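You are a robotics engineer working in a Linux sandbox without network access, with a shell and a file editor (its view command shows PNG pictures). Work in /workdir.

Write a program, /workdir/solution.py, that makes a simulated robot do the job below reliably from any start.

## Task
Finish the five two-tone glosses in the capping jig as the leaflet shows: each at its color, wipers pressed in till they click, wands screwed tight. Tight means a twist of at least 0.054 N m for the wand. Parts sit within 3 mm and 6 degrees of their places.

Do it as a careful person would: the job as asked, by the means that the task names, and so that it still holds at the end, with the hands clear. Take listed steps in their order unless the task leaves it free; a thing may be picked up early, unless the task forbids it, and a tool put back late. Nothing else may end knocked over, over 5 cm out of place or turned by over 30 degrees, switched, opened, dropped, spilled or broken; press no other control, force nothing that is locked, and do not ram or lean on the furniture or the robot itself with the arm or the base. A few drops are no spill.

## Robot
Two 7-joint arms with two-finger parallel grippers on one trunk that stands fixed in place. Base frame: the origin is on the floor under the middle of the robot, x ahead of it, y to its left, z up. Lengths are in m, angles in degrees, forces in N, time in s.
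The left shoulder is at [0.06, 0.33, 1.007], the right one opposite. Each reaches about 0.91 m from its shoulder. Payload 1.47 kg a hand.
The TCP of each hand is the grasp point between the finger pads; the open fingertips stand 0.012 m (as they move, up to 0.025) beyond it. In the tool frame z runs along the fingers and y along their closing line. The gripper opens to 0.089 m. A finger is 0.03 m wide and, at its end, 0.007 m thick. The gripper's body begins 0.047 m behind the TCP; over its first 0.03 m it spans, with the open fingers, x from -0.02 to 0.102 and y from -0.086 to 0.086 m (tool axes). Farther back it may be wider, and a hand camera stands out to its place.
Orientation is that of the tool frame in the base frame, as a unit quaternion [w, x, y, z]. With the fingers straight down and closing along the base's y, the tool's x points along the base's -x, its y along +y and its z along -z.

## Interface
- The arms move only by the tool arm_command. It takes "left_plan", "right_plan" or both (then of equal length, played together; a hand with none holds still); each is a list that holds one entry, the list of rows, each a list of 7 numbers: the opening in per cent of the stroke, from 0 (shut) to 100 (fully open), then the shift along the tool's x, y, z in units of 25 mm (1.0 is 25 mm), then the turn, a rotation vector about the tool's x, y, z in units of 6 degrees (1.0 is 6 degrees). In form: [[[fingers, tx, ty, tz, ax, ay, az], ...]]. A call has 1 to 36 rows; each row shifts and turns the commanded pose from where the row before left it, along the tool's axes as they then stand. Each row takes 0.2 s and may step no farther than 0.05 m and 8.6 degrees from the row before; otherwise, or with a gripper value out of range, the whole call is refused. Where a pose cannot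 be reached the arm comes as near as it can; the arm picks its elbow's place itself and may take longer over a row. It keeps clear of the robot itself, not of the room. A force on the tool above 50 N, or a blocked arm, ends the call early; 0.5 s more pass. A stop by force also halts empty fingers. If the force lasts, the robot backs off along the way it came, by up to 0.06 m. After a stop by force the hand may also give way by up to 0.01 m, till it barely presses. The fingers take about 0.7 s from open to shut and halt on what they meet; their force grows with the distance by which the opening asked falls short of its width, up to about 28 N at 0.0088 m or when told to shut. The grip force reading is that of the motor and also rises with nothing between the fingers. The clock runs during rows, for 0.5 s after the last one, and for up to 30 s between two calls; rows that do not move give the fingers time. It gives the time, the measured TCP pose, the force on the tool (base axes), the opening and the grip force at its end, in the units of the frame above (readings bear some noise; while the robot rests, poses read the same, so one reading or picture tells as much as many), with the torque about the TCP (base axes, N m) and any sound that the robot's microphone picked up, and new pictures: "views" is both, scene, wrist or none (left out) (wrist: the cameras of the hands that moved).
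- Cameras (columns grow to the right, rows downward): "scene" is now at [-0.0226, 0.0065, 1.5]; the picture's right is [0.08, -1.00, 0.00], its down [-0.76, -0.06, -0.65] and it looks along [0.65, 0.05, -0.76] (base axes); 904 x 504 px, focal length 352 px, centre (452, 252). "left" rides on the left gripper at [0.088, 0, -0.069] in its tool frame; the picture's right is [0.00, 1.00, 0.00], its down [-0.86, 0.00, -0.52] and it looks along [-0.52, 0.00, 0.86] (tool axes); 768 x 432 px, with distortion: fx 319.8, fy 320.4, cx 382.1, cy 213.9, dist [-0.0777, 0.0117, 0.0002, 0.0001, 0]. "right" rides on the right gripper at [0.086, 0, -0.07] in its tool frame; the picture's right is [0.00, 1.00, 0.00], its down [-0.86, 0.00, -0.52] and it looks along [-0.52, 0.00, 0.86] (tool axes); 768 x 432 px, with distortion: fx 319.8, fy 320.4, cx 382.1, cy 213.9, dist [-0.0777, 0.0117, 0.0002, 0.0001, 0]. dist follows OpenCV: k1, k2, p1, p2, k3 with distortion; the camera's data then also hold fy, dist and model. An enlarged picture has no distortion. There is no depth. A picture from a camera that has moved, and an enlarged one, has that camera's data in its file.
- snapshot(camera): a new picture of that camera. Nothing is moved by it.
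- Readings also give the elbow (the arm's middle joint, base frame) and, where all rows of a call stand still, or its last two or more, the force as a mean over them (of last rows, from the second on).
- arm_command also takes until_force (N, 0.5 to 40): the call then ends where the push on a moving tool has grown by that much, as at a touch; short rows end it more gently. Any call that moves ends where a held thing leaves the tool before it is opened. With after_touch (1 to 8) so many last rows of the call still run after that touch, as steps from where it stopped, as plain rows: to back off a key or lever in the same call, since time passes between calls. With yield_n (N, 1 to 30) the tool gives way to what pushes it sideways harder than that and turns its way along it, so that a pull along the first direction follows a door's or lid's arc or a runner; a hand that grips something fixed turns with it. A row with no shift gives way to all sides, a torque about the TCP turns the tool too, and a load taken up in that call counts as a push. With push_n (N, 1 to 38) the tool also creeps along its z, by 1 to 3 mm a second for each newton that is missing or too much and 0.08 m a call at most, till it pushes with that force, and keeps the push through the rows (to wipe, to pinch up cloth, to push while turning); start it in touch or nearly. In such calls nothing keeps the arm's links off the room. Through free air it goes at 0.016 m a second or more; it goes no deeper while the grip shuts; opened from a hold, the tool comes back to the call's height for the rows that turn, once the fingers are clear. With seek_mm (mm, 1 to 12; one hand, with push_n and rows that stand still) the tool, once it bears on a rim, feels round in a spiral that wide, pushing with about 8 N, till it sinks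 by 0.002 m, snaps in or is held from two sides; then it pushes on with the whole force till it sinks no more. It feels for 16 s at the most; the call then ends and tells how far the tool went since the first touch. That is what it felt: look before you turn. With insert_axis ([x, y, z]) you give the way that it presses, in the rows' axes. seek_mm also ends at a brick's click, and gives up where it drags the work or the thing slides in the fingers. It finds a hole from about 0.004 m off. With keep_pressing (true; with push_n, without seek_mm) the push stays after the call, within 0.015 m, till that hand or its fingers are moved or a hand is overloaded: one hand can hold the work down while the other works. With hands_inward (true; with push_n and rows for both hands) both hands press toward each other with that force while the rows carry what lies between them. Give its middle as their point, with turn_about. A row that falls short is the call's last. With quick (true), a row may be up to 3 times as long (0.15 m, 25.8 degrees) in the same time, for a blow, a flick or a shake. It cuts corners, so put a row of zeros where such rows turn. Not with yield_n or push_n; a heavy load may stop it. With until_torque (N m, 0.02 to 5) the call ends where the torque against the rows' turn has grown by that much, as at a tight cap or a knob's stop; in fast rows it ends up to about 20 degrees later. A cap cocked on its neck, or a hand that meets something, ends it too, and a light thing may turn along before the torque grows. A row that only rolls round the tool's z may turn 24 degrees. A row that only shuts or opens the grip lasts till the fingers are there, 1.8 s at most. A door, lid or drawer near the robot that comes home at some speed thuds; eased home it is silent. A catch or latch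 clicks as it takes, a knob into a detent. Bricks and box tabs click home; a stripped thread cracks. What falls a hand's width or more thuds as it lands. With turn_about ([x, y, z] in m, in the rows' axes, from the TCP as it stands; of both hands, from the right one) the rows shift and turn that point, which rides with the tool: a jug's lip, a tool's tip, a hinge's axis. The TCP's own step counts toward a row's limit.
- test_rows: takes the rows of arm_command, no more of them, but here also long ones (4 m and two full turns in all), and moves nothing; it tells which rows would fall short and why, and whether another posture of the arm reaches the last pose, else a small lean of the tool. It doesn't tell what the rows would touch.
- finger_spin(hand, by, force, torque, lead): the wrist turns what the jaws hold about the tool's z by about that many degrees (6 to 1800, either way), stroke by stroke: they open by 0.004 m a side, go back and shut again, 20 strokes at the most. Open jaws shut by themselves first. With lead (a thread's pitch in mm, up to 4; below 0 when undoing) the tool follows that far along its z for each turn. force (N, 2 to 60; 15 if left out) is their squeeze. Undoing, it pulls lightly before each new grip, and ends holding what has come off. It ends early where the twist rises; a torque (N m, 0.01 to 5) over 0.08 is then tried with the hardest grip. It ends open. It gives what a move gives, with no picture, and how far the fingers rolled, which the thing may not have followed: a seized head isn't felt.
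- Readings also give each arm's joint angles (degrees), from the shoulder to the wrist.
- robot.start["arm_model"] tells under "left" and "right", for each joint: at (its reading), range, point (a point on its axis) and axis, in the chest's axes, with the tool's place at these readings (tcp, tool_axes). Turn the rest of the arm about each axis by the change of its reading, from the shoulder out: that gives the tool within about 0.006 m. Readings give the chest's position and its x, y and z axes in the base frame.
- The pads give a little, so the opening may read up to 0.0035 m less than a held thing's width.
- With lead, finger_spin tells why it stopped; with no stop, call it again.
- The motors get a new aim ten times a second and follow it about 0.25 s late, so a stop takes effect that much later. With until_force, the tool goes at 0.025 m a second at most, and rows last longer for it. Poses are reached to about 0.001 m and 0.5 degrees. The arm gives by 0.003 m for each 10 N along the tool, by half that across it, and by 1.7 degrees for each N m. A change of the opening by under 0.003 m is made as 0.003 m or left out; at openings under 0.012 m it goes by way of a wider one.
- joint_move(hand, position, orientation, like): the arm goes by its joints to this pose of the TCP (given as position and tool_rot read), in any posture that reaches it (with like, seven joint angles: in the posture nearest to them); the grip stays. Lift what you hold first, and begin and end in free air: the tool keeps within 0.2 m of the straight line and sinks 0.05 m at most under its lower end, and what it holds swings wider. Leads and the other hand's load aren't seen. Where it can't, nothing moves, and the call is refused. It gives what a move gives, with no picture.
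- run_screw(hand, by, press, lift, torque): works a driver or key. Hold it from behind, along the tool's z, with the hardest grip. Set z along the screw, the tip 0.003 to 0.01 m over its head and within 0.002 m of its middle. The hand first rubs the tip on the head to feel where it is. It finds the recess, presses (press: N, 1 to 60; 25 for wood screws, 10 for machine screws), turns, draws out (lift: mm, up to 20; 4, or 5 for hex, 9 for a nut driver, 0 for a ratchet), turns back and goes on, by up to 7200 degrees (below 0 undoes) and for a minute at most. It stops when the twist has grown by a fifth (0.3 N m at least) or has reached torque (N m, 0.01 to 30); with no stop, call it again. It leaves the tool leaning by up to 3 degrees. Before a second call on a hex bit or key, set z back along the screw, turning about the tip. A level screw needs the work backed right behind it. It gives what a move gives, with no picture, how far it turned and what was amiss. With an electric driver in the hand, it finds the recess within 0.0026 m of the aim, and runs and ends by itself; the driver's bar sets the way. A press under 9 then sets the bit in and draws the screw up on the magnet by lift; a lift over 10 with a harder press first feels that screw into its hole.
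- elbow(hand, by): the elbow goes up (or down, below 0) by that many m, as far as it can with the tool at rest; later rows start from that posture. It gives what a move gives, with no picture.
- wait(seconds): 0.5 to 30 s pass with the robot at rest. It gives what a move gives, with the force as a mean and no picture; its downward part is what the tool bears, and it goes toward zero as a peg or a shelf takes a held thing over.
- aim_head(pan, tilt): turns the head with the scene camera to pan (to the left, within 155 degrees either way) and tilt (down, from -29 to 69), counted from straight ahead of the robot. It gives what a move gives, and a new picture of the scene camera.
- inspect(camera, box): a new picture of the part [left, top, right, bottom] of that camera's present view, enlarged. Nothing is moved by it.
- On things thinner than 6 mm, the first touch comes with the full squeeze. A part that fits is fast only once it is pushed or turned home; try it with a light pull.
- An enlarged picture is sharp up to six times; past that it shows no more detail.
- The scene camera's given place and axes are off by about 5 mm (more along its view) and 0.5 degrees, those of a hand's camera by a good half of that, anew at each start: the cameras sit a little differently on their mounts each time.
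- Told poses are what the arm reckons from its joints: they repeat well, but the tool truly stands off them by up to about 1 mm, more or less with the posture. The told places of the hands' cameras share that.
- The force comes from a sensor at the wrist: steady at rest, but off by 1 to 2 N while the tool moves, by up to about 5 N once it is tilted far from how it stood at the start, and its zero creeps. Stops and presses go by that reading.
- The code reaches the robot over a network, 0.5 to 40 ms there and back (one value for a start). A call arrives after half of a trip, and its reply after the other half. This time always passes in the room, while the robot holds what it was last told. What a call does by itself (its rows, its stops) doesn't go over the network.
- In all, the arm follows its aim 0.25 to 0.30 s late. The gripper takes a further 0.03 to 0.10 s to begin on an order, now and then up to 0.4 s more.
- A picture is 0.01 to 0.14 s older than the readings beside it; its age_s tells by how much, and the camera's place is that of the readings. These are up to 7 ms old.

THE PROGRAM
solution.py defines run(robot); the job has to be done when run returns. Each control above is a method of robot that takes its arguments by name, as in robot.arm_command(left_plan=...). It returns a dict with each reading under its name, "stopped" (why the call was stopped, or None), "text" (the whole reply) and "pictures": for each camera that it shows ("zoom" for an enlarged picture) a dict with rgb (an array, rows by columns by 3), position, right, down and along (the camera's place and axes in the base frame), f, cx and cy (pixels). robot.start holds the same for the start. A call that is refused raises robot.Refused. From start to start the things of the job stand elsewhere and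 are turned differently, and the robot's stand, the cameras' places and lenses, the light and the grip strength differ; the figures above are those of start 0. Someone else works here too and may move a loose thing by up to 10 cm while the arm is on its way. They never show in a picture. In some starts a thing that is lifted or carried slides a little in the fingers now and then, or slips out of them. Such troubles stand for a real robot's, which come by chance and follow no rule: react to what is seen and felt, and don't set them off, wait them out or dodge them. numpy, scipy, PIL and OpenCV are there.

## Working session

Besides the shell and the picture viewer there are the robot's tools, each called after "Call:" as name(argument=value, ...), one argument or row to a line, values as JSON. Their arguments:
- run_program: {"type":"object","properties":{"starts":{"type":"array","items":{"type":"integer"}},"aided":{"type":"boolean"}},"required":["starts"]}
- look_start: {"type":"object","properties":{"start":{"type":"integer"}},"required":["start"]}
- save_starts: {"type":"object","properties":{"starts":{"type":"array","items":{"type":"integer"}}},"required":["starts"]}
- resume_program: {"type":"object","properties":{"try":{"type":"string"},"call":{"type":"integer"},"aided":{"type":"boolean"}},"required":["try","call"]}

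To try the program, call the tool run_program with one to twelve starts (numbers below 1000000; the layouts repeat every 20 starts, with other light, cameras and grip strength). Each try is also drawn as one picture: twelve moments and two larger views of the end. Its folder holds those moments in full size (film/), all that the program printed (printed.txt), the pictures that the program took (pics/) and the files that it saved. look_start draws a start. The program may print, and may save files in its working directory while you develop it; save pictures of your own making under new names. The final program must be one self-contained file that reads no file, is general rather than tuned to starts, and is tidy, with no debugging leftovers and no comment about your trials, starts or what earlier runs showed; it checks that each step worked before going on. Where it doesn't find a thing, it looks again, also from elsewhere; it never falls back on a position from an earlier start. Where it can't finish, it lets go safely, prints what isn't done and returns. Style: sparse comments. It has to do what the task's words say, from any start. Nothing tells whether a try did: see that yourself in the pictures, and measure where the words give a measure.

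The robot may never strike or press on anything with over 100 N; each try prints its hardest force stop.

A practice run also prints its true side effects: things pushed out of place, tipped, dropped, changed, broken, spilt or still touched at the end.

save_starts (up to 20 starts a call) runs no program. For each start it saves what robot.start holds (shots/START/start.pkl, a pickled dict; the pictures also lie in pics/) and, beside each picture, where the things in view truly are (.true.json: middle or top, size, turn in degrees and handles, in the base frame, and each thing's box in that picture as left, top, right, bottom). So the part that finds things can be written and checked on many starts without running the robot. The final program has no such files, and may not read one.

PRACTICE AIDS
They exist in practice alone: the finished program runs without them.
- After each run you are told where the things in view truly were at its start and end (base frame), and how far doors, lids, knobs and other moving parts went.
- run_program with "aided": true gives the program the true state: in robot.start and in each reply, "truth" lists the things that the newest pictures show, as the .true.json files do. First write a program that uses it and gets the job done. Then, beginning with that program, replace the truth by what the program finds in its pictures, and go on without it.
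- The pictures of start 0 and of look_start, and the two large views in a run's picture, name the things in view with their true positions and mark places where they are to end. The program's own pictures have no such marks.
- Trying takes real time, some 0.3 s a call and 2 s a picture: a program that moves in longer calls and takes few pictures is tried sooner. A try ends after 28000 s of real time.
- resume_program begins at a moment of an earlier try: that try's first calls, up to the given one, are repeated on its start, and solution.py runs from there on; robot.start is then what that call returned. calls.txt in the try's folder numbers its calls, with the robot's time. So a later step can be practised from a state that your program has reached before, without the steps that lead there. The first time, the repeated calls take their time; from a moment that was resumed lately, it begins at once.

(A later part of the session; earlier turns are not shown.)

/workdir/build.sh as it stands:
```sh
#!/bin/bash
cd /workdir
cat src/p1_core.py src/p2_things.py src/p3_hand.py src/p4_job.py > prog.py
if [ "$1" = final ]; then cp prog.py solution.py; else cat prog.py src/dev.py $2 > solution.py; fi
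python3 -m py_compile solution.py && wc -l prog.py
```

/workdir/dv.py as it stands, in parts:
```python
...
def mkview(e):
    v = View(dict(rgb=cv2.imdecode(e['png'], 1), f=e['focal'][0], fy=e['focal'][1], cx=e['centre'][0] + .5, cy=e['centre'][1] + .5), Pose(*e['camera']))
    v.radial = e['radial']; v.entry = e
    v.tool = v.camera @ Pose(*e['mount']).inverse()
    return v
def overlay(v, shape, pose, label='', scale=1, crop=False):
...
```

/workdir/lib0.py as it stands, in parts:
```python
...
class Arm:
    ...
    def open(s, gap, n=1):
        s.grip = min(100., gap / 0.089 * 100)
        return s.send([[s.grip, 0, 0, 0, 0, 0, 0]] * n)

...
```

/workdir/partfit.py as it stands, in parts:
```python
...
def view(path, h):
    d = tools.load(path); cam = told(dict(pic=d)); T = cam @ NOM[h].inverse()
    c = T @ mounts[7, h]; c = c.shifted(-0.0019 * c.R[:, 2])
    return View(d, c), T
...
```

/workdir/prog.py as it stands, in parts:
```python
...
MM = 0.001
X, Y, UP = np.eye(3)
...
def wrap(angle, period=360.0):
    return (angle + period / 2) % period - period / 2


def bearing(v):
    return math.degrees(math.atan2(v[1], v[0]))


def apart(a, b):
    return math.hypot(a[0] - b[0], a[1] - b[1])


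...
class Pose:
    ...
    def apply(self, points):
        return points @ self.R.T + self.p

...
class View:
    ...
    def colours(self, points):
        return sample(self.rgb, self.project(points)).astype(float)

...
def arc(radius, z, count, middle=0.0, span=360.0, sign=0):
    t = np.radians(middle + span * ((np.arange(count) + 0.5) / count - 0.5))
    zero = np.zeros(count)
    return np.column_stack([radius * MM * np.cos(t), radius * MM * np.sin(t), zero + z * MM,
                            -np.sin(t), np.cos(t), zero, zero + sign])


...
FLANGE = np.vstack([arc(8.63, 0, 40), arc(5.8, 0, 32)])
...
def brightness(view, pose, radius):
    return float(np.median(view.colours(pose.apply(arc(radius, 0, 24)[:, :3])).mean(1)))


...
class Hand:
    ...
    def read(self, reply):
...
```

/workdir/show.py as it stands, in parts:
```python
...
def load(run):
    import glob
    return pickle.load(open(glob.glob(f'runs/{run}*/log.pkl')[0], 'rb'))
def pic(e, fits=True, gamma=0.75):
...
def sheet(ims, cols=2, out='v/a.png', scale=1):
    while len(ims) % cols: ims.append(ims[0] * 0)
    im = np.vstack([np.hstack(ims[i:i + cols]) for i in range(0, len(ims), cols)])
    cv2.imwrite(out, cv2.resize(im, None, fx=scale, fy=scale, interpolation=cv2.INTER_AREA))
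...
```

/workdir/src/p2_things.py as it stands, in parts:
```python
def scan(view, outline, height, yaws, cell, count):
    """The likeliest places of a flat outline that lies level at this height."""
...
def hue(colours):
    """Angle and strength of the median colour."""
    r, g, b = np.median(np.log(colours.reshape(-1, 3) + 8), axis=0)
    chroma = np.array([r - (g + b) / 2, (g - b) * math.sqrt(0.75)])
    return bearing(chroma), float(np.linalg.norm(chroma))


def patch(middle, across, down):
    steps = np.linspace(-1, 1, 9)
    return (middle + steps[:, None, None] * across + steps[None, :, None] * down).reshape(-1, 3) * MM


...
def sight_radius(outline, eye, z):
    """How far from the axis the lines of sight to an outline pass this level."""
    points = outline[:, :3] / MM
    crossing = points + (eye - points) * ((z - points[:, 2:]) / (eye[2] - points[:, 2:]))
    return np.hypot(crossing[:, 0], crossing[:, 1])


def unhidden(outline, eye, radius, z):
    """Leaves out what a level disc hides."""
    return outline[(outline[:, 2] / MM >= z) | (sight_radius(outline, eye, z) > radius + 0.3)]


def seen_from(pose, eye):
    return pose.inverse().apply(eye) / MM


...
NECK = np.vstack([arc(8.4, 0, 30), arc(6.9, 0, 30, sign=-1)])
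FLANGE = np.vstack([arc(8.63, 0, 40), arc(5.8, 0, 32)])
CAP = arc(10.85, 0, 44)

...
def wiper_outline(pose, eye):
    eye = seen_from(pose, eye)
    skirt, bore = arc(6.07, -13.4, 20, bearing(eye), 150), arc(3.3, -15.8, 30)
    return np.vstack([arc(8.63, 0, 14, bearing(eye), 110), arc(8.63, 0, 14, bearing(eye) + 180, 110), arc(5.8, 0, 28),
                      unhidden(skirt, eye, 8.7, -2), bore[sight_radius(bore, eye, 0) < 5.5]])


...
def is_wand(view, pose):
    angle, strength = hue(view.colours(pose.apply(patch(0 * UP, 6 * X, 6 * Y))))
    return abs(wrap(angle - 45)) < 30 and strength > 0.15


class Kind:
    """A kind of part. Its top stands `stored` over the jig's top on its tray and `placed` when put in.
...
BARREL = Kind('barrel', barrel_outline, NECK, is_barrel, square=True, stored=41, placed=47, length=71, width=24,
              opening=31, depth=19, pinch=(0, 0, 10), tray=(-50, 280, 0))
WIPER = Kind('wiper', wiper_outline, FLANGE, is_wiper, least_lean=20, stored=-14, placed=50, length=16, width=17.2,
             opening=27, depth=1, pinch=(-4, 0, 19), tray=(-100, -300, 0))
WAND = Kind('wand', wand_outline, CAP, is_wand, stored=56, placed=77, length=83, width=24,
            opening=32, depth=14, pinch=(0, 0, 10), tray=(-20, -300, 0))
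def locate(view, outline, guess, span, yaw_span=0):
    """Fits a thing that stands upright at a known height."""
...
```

```bash
cd /workdir && cp -r src src_015 && python3 - <<'E'
p='src/p2_things.py'; s=open(p).read()
s=s.replace("CAP = arc(10.85, 0, 44)","CAP = np.vstack([arc(10.8, 0, 36), arc(11.95, -1.3, 36)])")
s=s.replace("""    skirt, bore = arc(6.07, -13.4, 20, bearing(eye), 150), arc(3.3, -15.8, 30)
    return np.vstack([arc(8.63, 0, 14, bearing(eye), 110), arc(8.63, 0, 14, bearing(eye) + 180, 110), arc(5.8, 0, 28),
                      unhidden(skirt, eye, 8.7, -2), bore[sight_radius(bore, eye, 0) < 5.5]])
""","""    near = bearing(eye)
    bore = arc(3.3, -15.8, 30)
    return np.vstack([arc(8.63, 0, 14, near, 110), arc(8.63, 0, 14, near + 180, 110), arc(5.8, 0, 28),
                      unhidden(arc(8.63, -2, 12, near, 100), eye, 8.63, 0),
                      unhidden(arc(6.07, -13.4, 20, near, 150), eye, 8.7, -2), bore[sight_radius(bore, eye, 0) < 5.5]])
""")
s=s.replace("""    angle, strength = hue(view.colours(pose.apply(patch(0 * UP, 6 * X, 6 * Y))))
    return abs(wrap(angle - 45)) < 30 and strength > 0.15
""","""    top, flank = arc(6, 0, 24), arc(11.95, -12, 24, bearing(seen_from(pose, view.camera.p)), 90)
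    tones = [hue(view.colours(pose.apply(ring[:, :3]))) for ring in (top, flank)]
    return any(abs(wrap(angle - 45)) < 30 and strength > 0.15 for angle, strength in tones)
""")
open(p,'w').write(s)
E
./build.sh dev; cat > t_loc.py <<'E'
from dv import *
import pickle,sys,collections,time
from multiprocessing import Pool
A=pickle.load(open('allviews.pkl','rb'))
K={'wand_outline':WAND,'wiper_outline':WIPER,'barrel_outline':BARREL}
def truths(e,kind): return [np.array([*t['centre'][:2],t['foot_top_z'][1]]) for t in e['truth'] if t['name'].endswith(kind.name)]
def one(i):
    e=A[i]; w=e['where'].split('/')[-1]; f=e['fits'][0]; kind=K.get(f['shape'])
    if kind is None or kind.name not in sys.argv: return []
    v=mkview(e); rng=np.random.default_rng(i); T=truths(e,kind); out=[]
    if w in('pick','tighten'):
        t=min(T,key=lambda t:apart(t,f['p']))
        pose,sh=locate(v,kind.outline,Pose(f['R'],f['p']+[*rng.uniform(-2.5,2.5,2)*MM,0]),6 if w=='pick' else 3,8*kind.square)
        out.append((kind.name+' '+w,e['run'],e['n'],sh,*(pose.p-t)[:2]*1000,kind.looks_right(v,pose)))
    if w=='survey':
        for g in scan(v,kind.top,f['p'][2],[0],MM,14):
            pose,sh=locate(v,kind.outline,g,1.5,44*kind.square)
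            t=min(T,key=lambda t:np.linalg.norm(t-pose.p)); hit=np.linalg.norm(t-pose.p)<.004
            out.append((kind.name+(' survey' if hit else ' false'),e['run'],e['n'],sh,*(pose.p-t)[:2]*1000,kind.looks_right(v,pose)))
        n=sum(o[0].endswith('survey') for o in out); m=sum(abs(t[2]-f['p'][2])<.004 for t in T)
        if n!=m: print('missing',e['run'],e['n'],n,m)
    return out
R=sum(Pool(2).map(one,range(len(A))),[])
G=collections.defaultdict(list)
for r in R: G[r[0]].append(r)
for k,g in sorted(G.items()):
    a=np.array([r[3:] for r in g],float)
    print(k,len(g),'share',np.percentile(a[:,0],[0,2,10,50,90,98,100]),'err',a[:,1:3].mean(0),a[:,1:3].std(0),np.abs(a[:,1:3]).max(0),'looks',a[:,3].mean().round(2))
    print('    ',[(r[1][4:],r[2],round(r[3],2),r[6]) for r in sorted(g,key=lambda r:r[3]*(-1 if 'false' in k else 1))[:4]])
E
time python3 t_loc.py wand wiper barrel
```

```text
905 prog.py
missing 015_start25 234 4 5
missing 015_start25 236 4 5
missing 015_start25 238 4 5
missing 014_start7 241 4 5
missing 014_start7 243 4 5
missing 015_start22 213 4 5
missing 015_start22 215 4 5
missing 015_start22 217 4 5
missing 015_start28 233 4 5
barrel false 134 share [0.07 0.07 0.08 0.13 0.21 0.24 0.28] err [-10.21 -10.01] [62.9 42.1] [159.41  99.48] looks 0.31
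     [('start24', 21, 0.28, False), ('start22', 21, 0.25, False), ('start3', 21, 0.24, False), ('start28', 97, 0.24, False)]
barrel pick 62 share [0.76 0.81 0.83 0.86 0.89 0.9  0.91] err [ 0.19 -0.14] [0.67 0.49] [1.77 1.28] looks 1.0
     [('start7', 52, 0.76, True), ('start21', 87, 0.81, True), ('start25', 24, 0.82, True), ('start6', 80, 0.82, True)]
barrel survey 62 share [0.66 0.66 0.7  0.79 0.85 0.9  0.9 ] err [ 0.22 -0.42] [0.8 0.6] [2.1  1.91] looks 1.0
     [('start21', 21, 0.66, True), ('start21', 21, 0.66, True), ('start21', 21, 0.67, True), ('start21', 21, 0.67, True)]
wand false 280 share [0.13 0.15 0.19 0.3  0.41 0.47 0.51] err [-13.01  18.61] [76.28 70.82] [183.25 203.9 ] looks 0.62
     [('start7', 243, 0.51, True), ('start24', 287, 0.5, False), ('start28', 235, 0.49, True), ('start24', 227, 0.48, False)]
wand pick 67 share [0.76 0.79 0.88 0.94 0.96 0.97 0.98] err [0.51 0.35] [0.36 0.52] [1.2  1.43] looks 1.0
     [('start21', 251, 0.76, True), ('start21', 257, 0.79, True), ('start21', 271, 0.81, True), ('start6', 216, 0.84, True)]
wand survey 112 share [0.48 0.6  0.72 0.81 0.89 0.92 0.93] err [0.55 0.34] [0.53 0.46] [1.61 1.39] looks 1.0
     [('start25', 236, 0.48, True), ('start22', 215, 0.52, True), ('start28', 235, 0.59, True), ('start25', 240, 0.62, True)]
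wand tighten 55 share [0.57 0.61 0.74 0.91 0.96 0.96 0.97] err [0.66 0.01] [0.48 0.71] [1.55 1.57] looks 1.0
     [('start29', 375, 0.57, True), ('start29', 448, 0.61, True), ('start29', 336, 0.62, True), ('start29', 412, 0.63, True)]
wiper false 108 share [0.12 0.15 0.2  0.34 0.46 0.54 0.62] err [-14.94   2.8 ] [45.9  20.56] [129.67  72.6 ] looks 0.75
     [('start21', 126, 0.62, True), ('start7', 119, 0.55, True), ('start6', 105, 0.54, True), ('start21', 126, 0.53, True)]
wiper pick 60 share [0.25 0.26 0.27 0.74 0.8  0.84 0.84] err [0.3  0.22] [0.42 0.57] [1.5  1.53] looks 1.0
     [('start29', 185, 0.25, True), ('start29', 164, 0.26, True), ('start13', 199, 0.26, True), ('start3', 129, 0.27, True)]
wiper survey 60 share [0.55 0.55 0.59 0.65 0.73 0.8  0.82] err [0.59 0.31] [0.73 0.46] [2.53 1.22] looks 1.0
     [('start22', 105, 0.55, True), ('start25', 112, 0.55, True), ('start25', 112, 0.56, True), ('start29', 119, 0.57, True)]
real	1m15.602s
user	2m15.215s
sys	0m4.844s
```

```bash
cd /workdir && grep -n -A8 "^def wiper_outline" runs/015_start28/solution.py; python3 - <<'E'
import show
ims=[]
for run,n in (('015_start25',234),('015_start25',236),('015_start22',213),('015_start22',215),('015_start22',105),('015_start29',185)):
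    e=[e for e in show.load(run) if e['n']==n][0]; ims.append(show.pic(e,False))
show.sheet(ims)
E
```

```text
367:def wiper_outline(pose, eye):
368-    eye = seen_from(pose, eye)
369-    return unhidden(np.vstack([FLANGE, arc(6.05, -14.2, 16, bearing(eye), 150)]), eye, 8.63, 0)
370-
371-
372-def wand_outline(pose, eye):
373-    eye = seen_from(pose, eye)
374-    half = math.degrees(math.acos(min(1.0, 11.95 / math.hypot(*eye[:2]))))
375-    flanks = [11.95 * level(bearing(eye) + side * half) for side in (-1, 1)]
```

View /workdir/v/a.png

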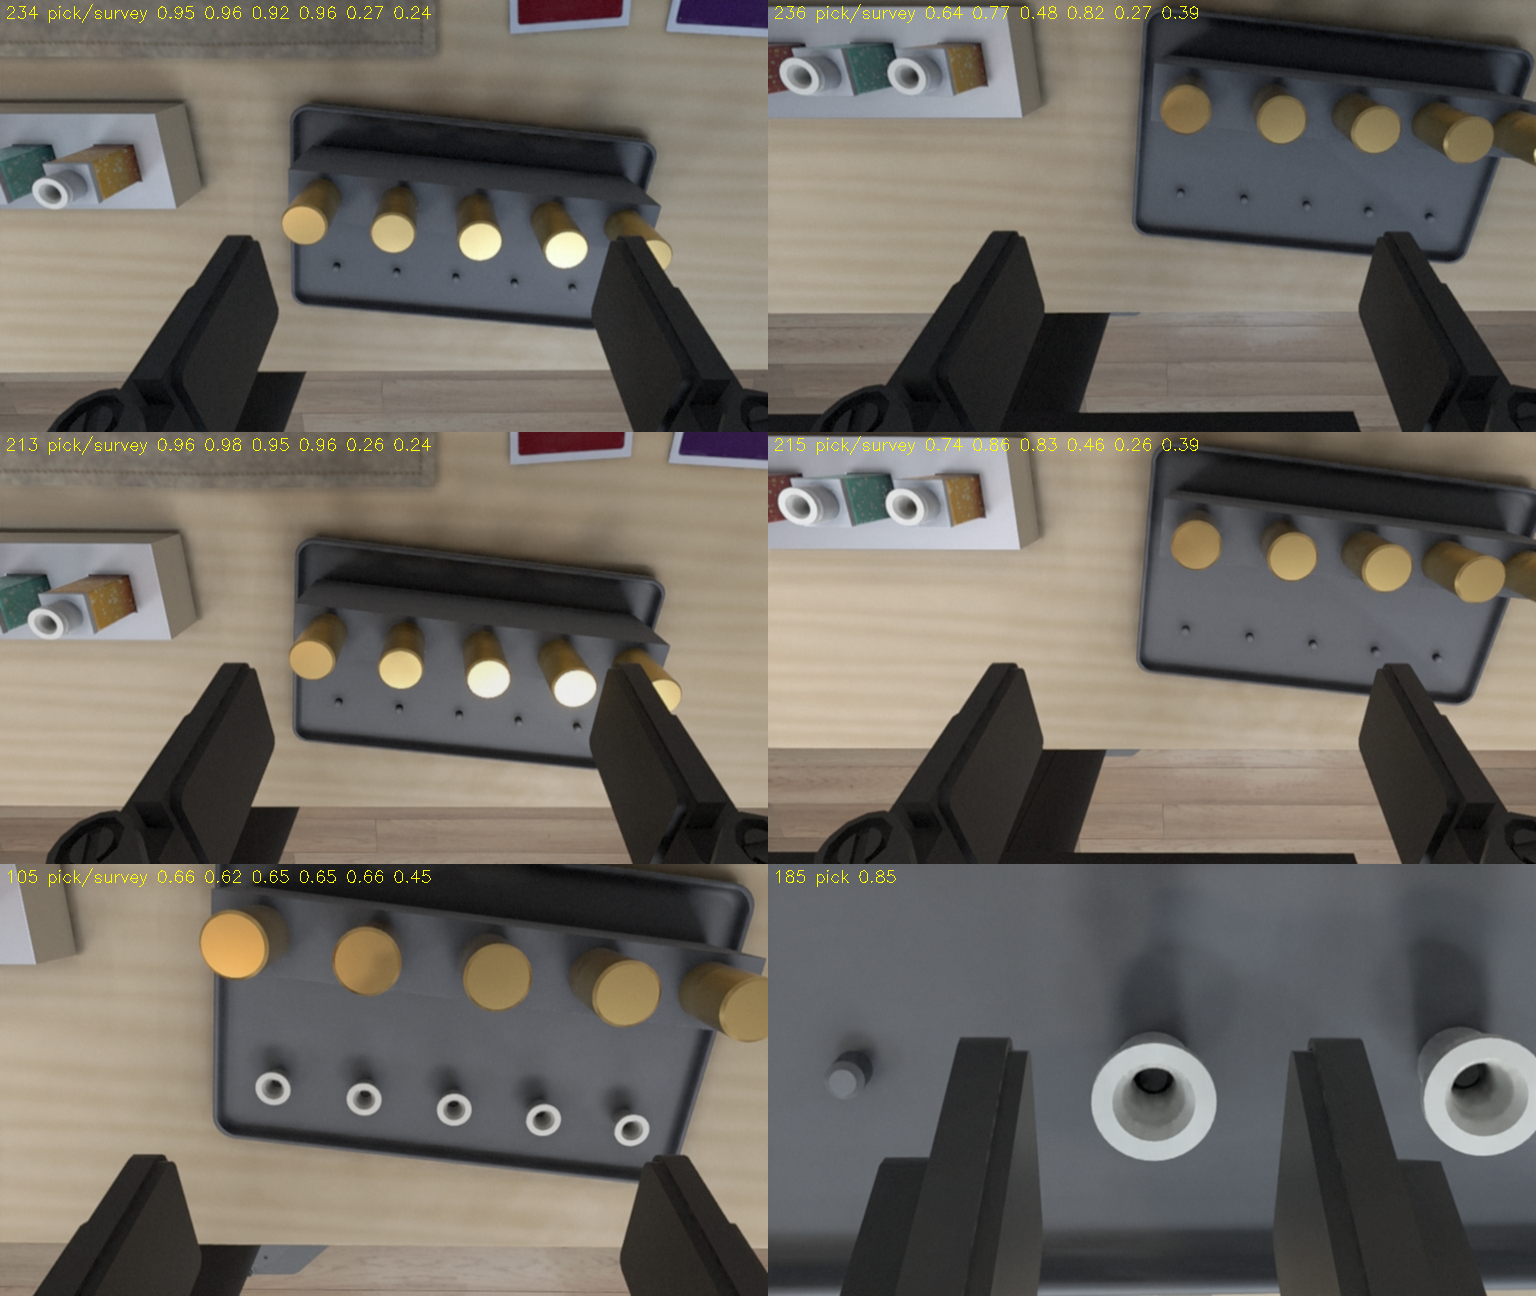

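```bash
cd /workdir && python3 - <<'E'
p='src/p2_things.py'; s=open(p).read()
s=s.replace("FLANGE = np.vstack([arc(8.63, 0, 40), arc(5.8, 0, 32)])","FLANGE = np.vstack([arc(8.63, 0, 40), arc(5.8, 0, 32, sign=-1)])")
s=s.replace("def wiper_outline(","def held_wiper_outline(")
s=s.replace("WIPER = Kind('wiper', wiper_outline,","WIPER = Kind('wiper', flange_outline,")
open(p,'w').write(s)
E
./build.sh dev; python3 t_loc.py wiper; cat > t_fl.py <<'E'
from dv import *
import pickle,sys,collections
A=pickle.load(open('allviews.pkl','rb'))
def mk(s1,s2): 
    o=np.vstack([arc(8.63, 0, 40,sign=s1), arc(5.8, 0, 32, sign=s2)]); return lambda p,e:o
for s1,s2 in ((0,0),(0,-1),(1,-1),(0,1)):
    G=collections.defaultdict(list)
    for i,e in enumerate(A):
        w=e['where'].split('/')[-1]
        for f in e['fits']:
            if (f['shape']=='flange_outline') or (f['shape']=='wiper_outline' and w in('pick','survey') and f['share']>.5):
                t=min((np.array([*t['centre'][:2],t['foot_top_z'][1]]) for t in e['truth'] if t['name']=='wiper'),key=lambda t:apart(t,f['p']))
                if apart(t,f['p'])>.004: continue
                pose,sh=locate(mkview(e),mk(s1,s2),Pose(f['R'],f['p']+[*np.random.default_rng(i).uniform(-1,1,2)*MM,0]),6 if w=='pick' else 3 if w!='survey' else 1.5)
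                G[w].append([sh,*(pose.p-t)[:2]*1000])
    for k,a in G.items():
        a=np.array(a); print(s1,s2,k,len(a),np.percentile(a[:,0],[0,2,10,50,100]),a[:,1:].mean(0),a[:,1:].std(0))
E
python3 t_fl.py
```

```text
905 prog.py
wiper false 108 share [0.17 0.18 0.26 0.36 0.53 0.56 0.67] err [-13.77   1.54] [41.66 20.78] [115.9  69.4] looks 0.9
     [('start21', 126, 0.67, True), ('start7', 119, 0.58, True), ('start6', 105, 0.56, True), ('start21', 126, 0.56, True)]
wiper pick 60 share [0.89 0.89 0.9  0.97 1.   1.   1.  ] err [0.45 0.23] [0.38 0.58] [1.5  1.53] looks 1.0
     [('start13', 199, 0.89, True), ('start3', 171, 0.89, True), ('start3', 192, 0.89, True), ('start22', 129, 0.89, True)]
wiper survey 60 share [0.75 0.75 0.76 0.79 0.92 0.96 0.97] err [0.8  0.31] [0.72 0.45] [2.66 1.26] looks 1.0
     [('start3', 105, 0.75, True), ('start25', 112, 0.75, True), ('start25', 112, 0.75, True), ('start3', 105, 0.76, True)]
0 0 survey 60 [0.75 0.75 0.76 0.79 0.97] [0.8  0.31] [0.72 0.45]
0 0 pick 60 [0.89 0.89 0.9  0.97 1.  ] [0.45 0.23] [0.38 0.58]
0 0 aim_at 58 [0.69 0.71 0.78 0.86 1.  ] [0.45 0.66] [0.48 0.41]
0 -1 survey 60 [0.75 0.75 0.76 0.79 0.97] [0.8  0.31] [0.72 0.45]
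0 -1 pick 60 [0.88 0.89 0.9  0.97 1.  ] [0.45 0.23] [0.38 0.58]
0 -1 aim_at 58 [0.69 0.71 0.78 0.86 1.  ] [0.45 0.66] [0.48 0.41]
1 -1 survey 60 [0.75 0.75 0.76 0.79 0.97] [0.8  0.31] [0.72 0.45]
1 -1 pick 60 [0.88 0.89 0.9  0.97 1.  ] [0.45 0.23] [0.38 0.58]
1 -1 aim_at 58 [0.56 0.57 0.62 0.72 1.  ] [0.46 0.66] [0.49 0.41]
0 1 survey 60 [0.56 0.56 0.56 0.56 0.56] [0.69 0.31] [0.7  0.45]
0 1 pick 60 [0.35 0.42 0.56 0.56 0.57] [0.44 0.23] [0.37 0.58]
0 1 aim_at 58 [0.31 0.31 0.34 0.5  0.56] [1.57 1.1 ] [1.6  0.96]
```

```bash
cd /workdir && cat > t_fp.py <<'E'
from dv import *
import pickle
A=pickle.load(open('allviews.pkl','rb'))
ims=[]
for e in A:
    if e['where'].endswith('survey') and e['fits'][0]['shape']=='wiper_outline':
        v=mkview(e); T=[np.array([*t['centre'][:2],t['foot_top_z'][1]]) for t in e['truth'] if t['name']=='wiper']
        for g in scan(v,FLANGE,e['fits'][0]['p'][2],[0],MM,14):
            pose,sh=locate(v,flange_outline,g,1.5)
            hit=min(np.linalg.norm(t-pose.p) for t in T)<.004
            b=[brightness(v,pose,r) for r in (3.5,7.2,11)]; s=hue(v.colours(pose.apply(arc(7.2,0,24)[:,:3])))[1]
            if (not hit and sh>.52) or (hit and np.random.rand()<.2): print(e['run'],hit,round(sh,2),np.array(b),round(s,2))
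            if not hit and sh>.55: ims.append(overlay(v,flange_outline,pose,f'{sh:.2f}',crop=(250,250)))
cv2.imwrite('v/a.png',np.hstack(ims[:6]))
E
python3 t_fp.py
```

```text
014_start13 True 0.79 [ 55.   160.83  54.  ] 0.05
014_start3 True 0.78 [ 46.5  157.33  55.83] 0.06
014_start6 False 0.56 [36.   49.17 60.83] 0.02
014_start7 True 0.92 [ 59.17 181.17  67.33] 0.03
014_start7 False 0.58 [36.83 50.5  63.83] 0.05
014_start7 False 0.54 [37.33 51.67 61.5 ] 0.08
015_start20 True 0.78 [ 51.33 162.5   56.  ] 0.06
015_start20 True 0.79 [ 58.   165.83  56.5 ] 0.06
015_start20 True 0.79 [ 50.67 158.33  55.17] 0.06
015_start21 True 0.92 [ 46.   146.5   57.83] 0.08
015_start21 False 0.67 [28.  40.5 52. ] 0.01
015_start21 False 0.56 [33.17 43.   57.  ] 0.01
015_start21 False 0.53 [29.17 44.83 52.83] 0.02
015_start22 False 0.53 [37. 51. 70.] 0.05
015_start22 False 0.56 [37.   47.33 68.  ] 0.06
015_start24 True 0.83 [ 67.  219.5  82. ] 0.08
015_start24 False 0.53 [49.67 67.83 80.  ] 0.15
015_start24 False 0.54 [48.33 68.5  81.  ] 0.16
015_start24 False 0.53 [50.  63.5 78.5] 0.15
015_start25 True 0.76 [ 59.17 179.33  64.5 ] 0.08
015_start25 True 0.75 [ 59.17 174.83  64.33] 0.08
015_start25 True 0.78 [ 56.33 172.67  64.  ] 0.06
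015_start25 False 0.54 [37.83 49.5  61.33] 0.15
015_start29 True 0.79 [ 49.   158.83  58.  ] 0.02
015_start33 True 0.83 [ 54.5  159.67  55.67] 0.04
```

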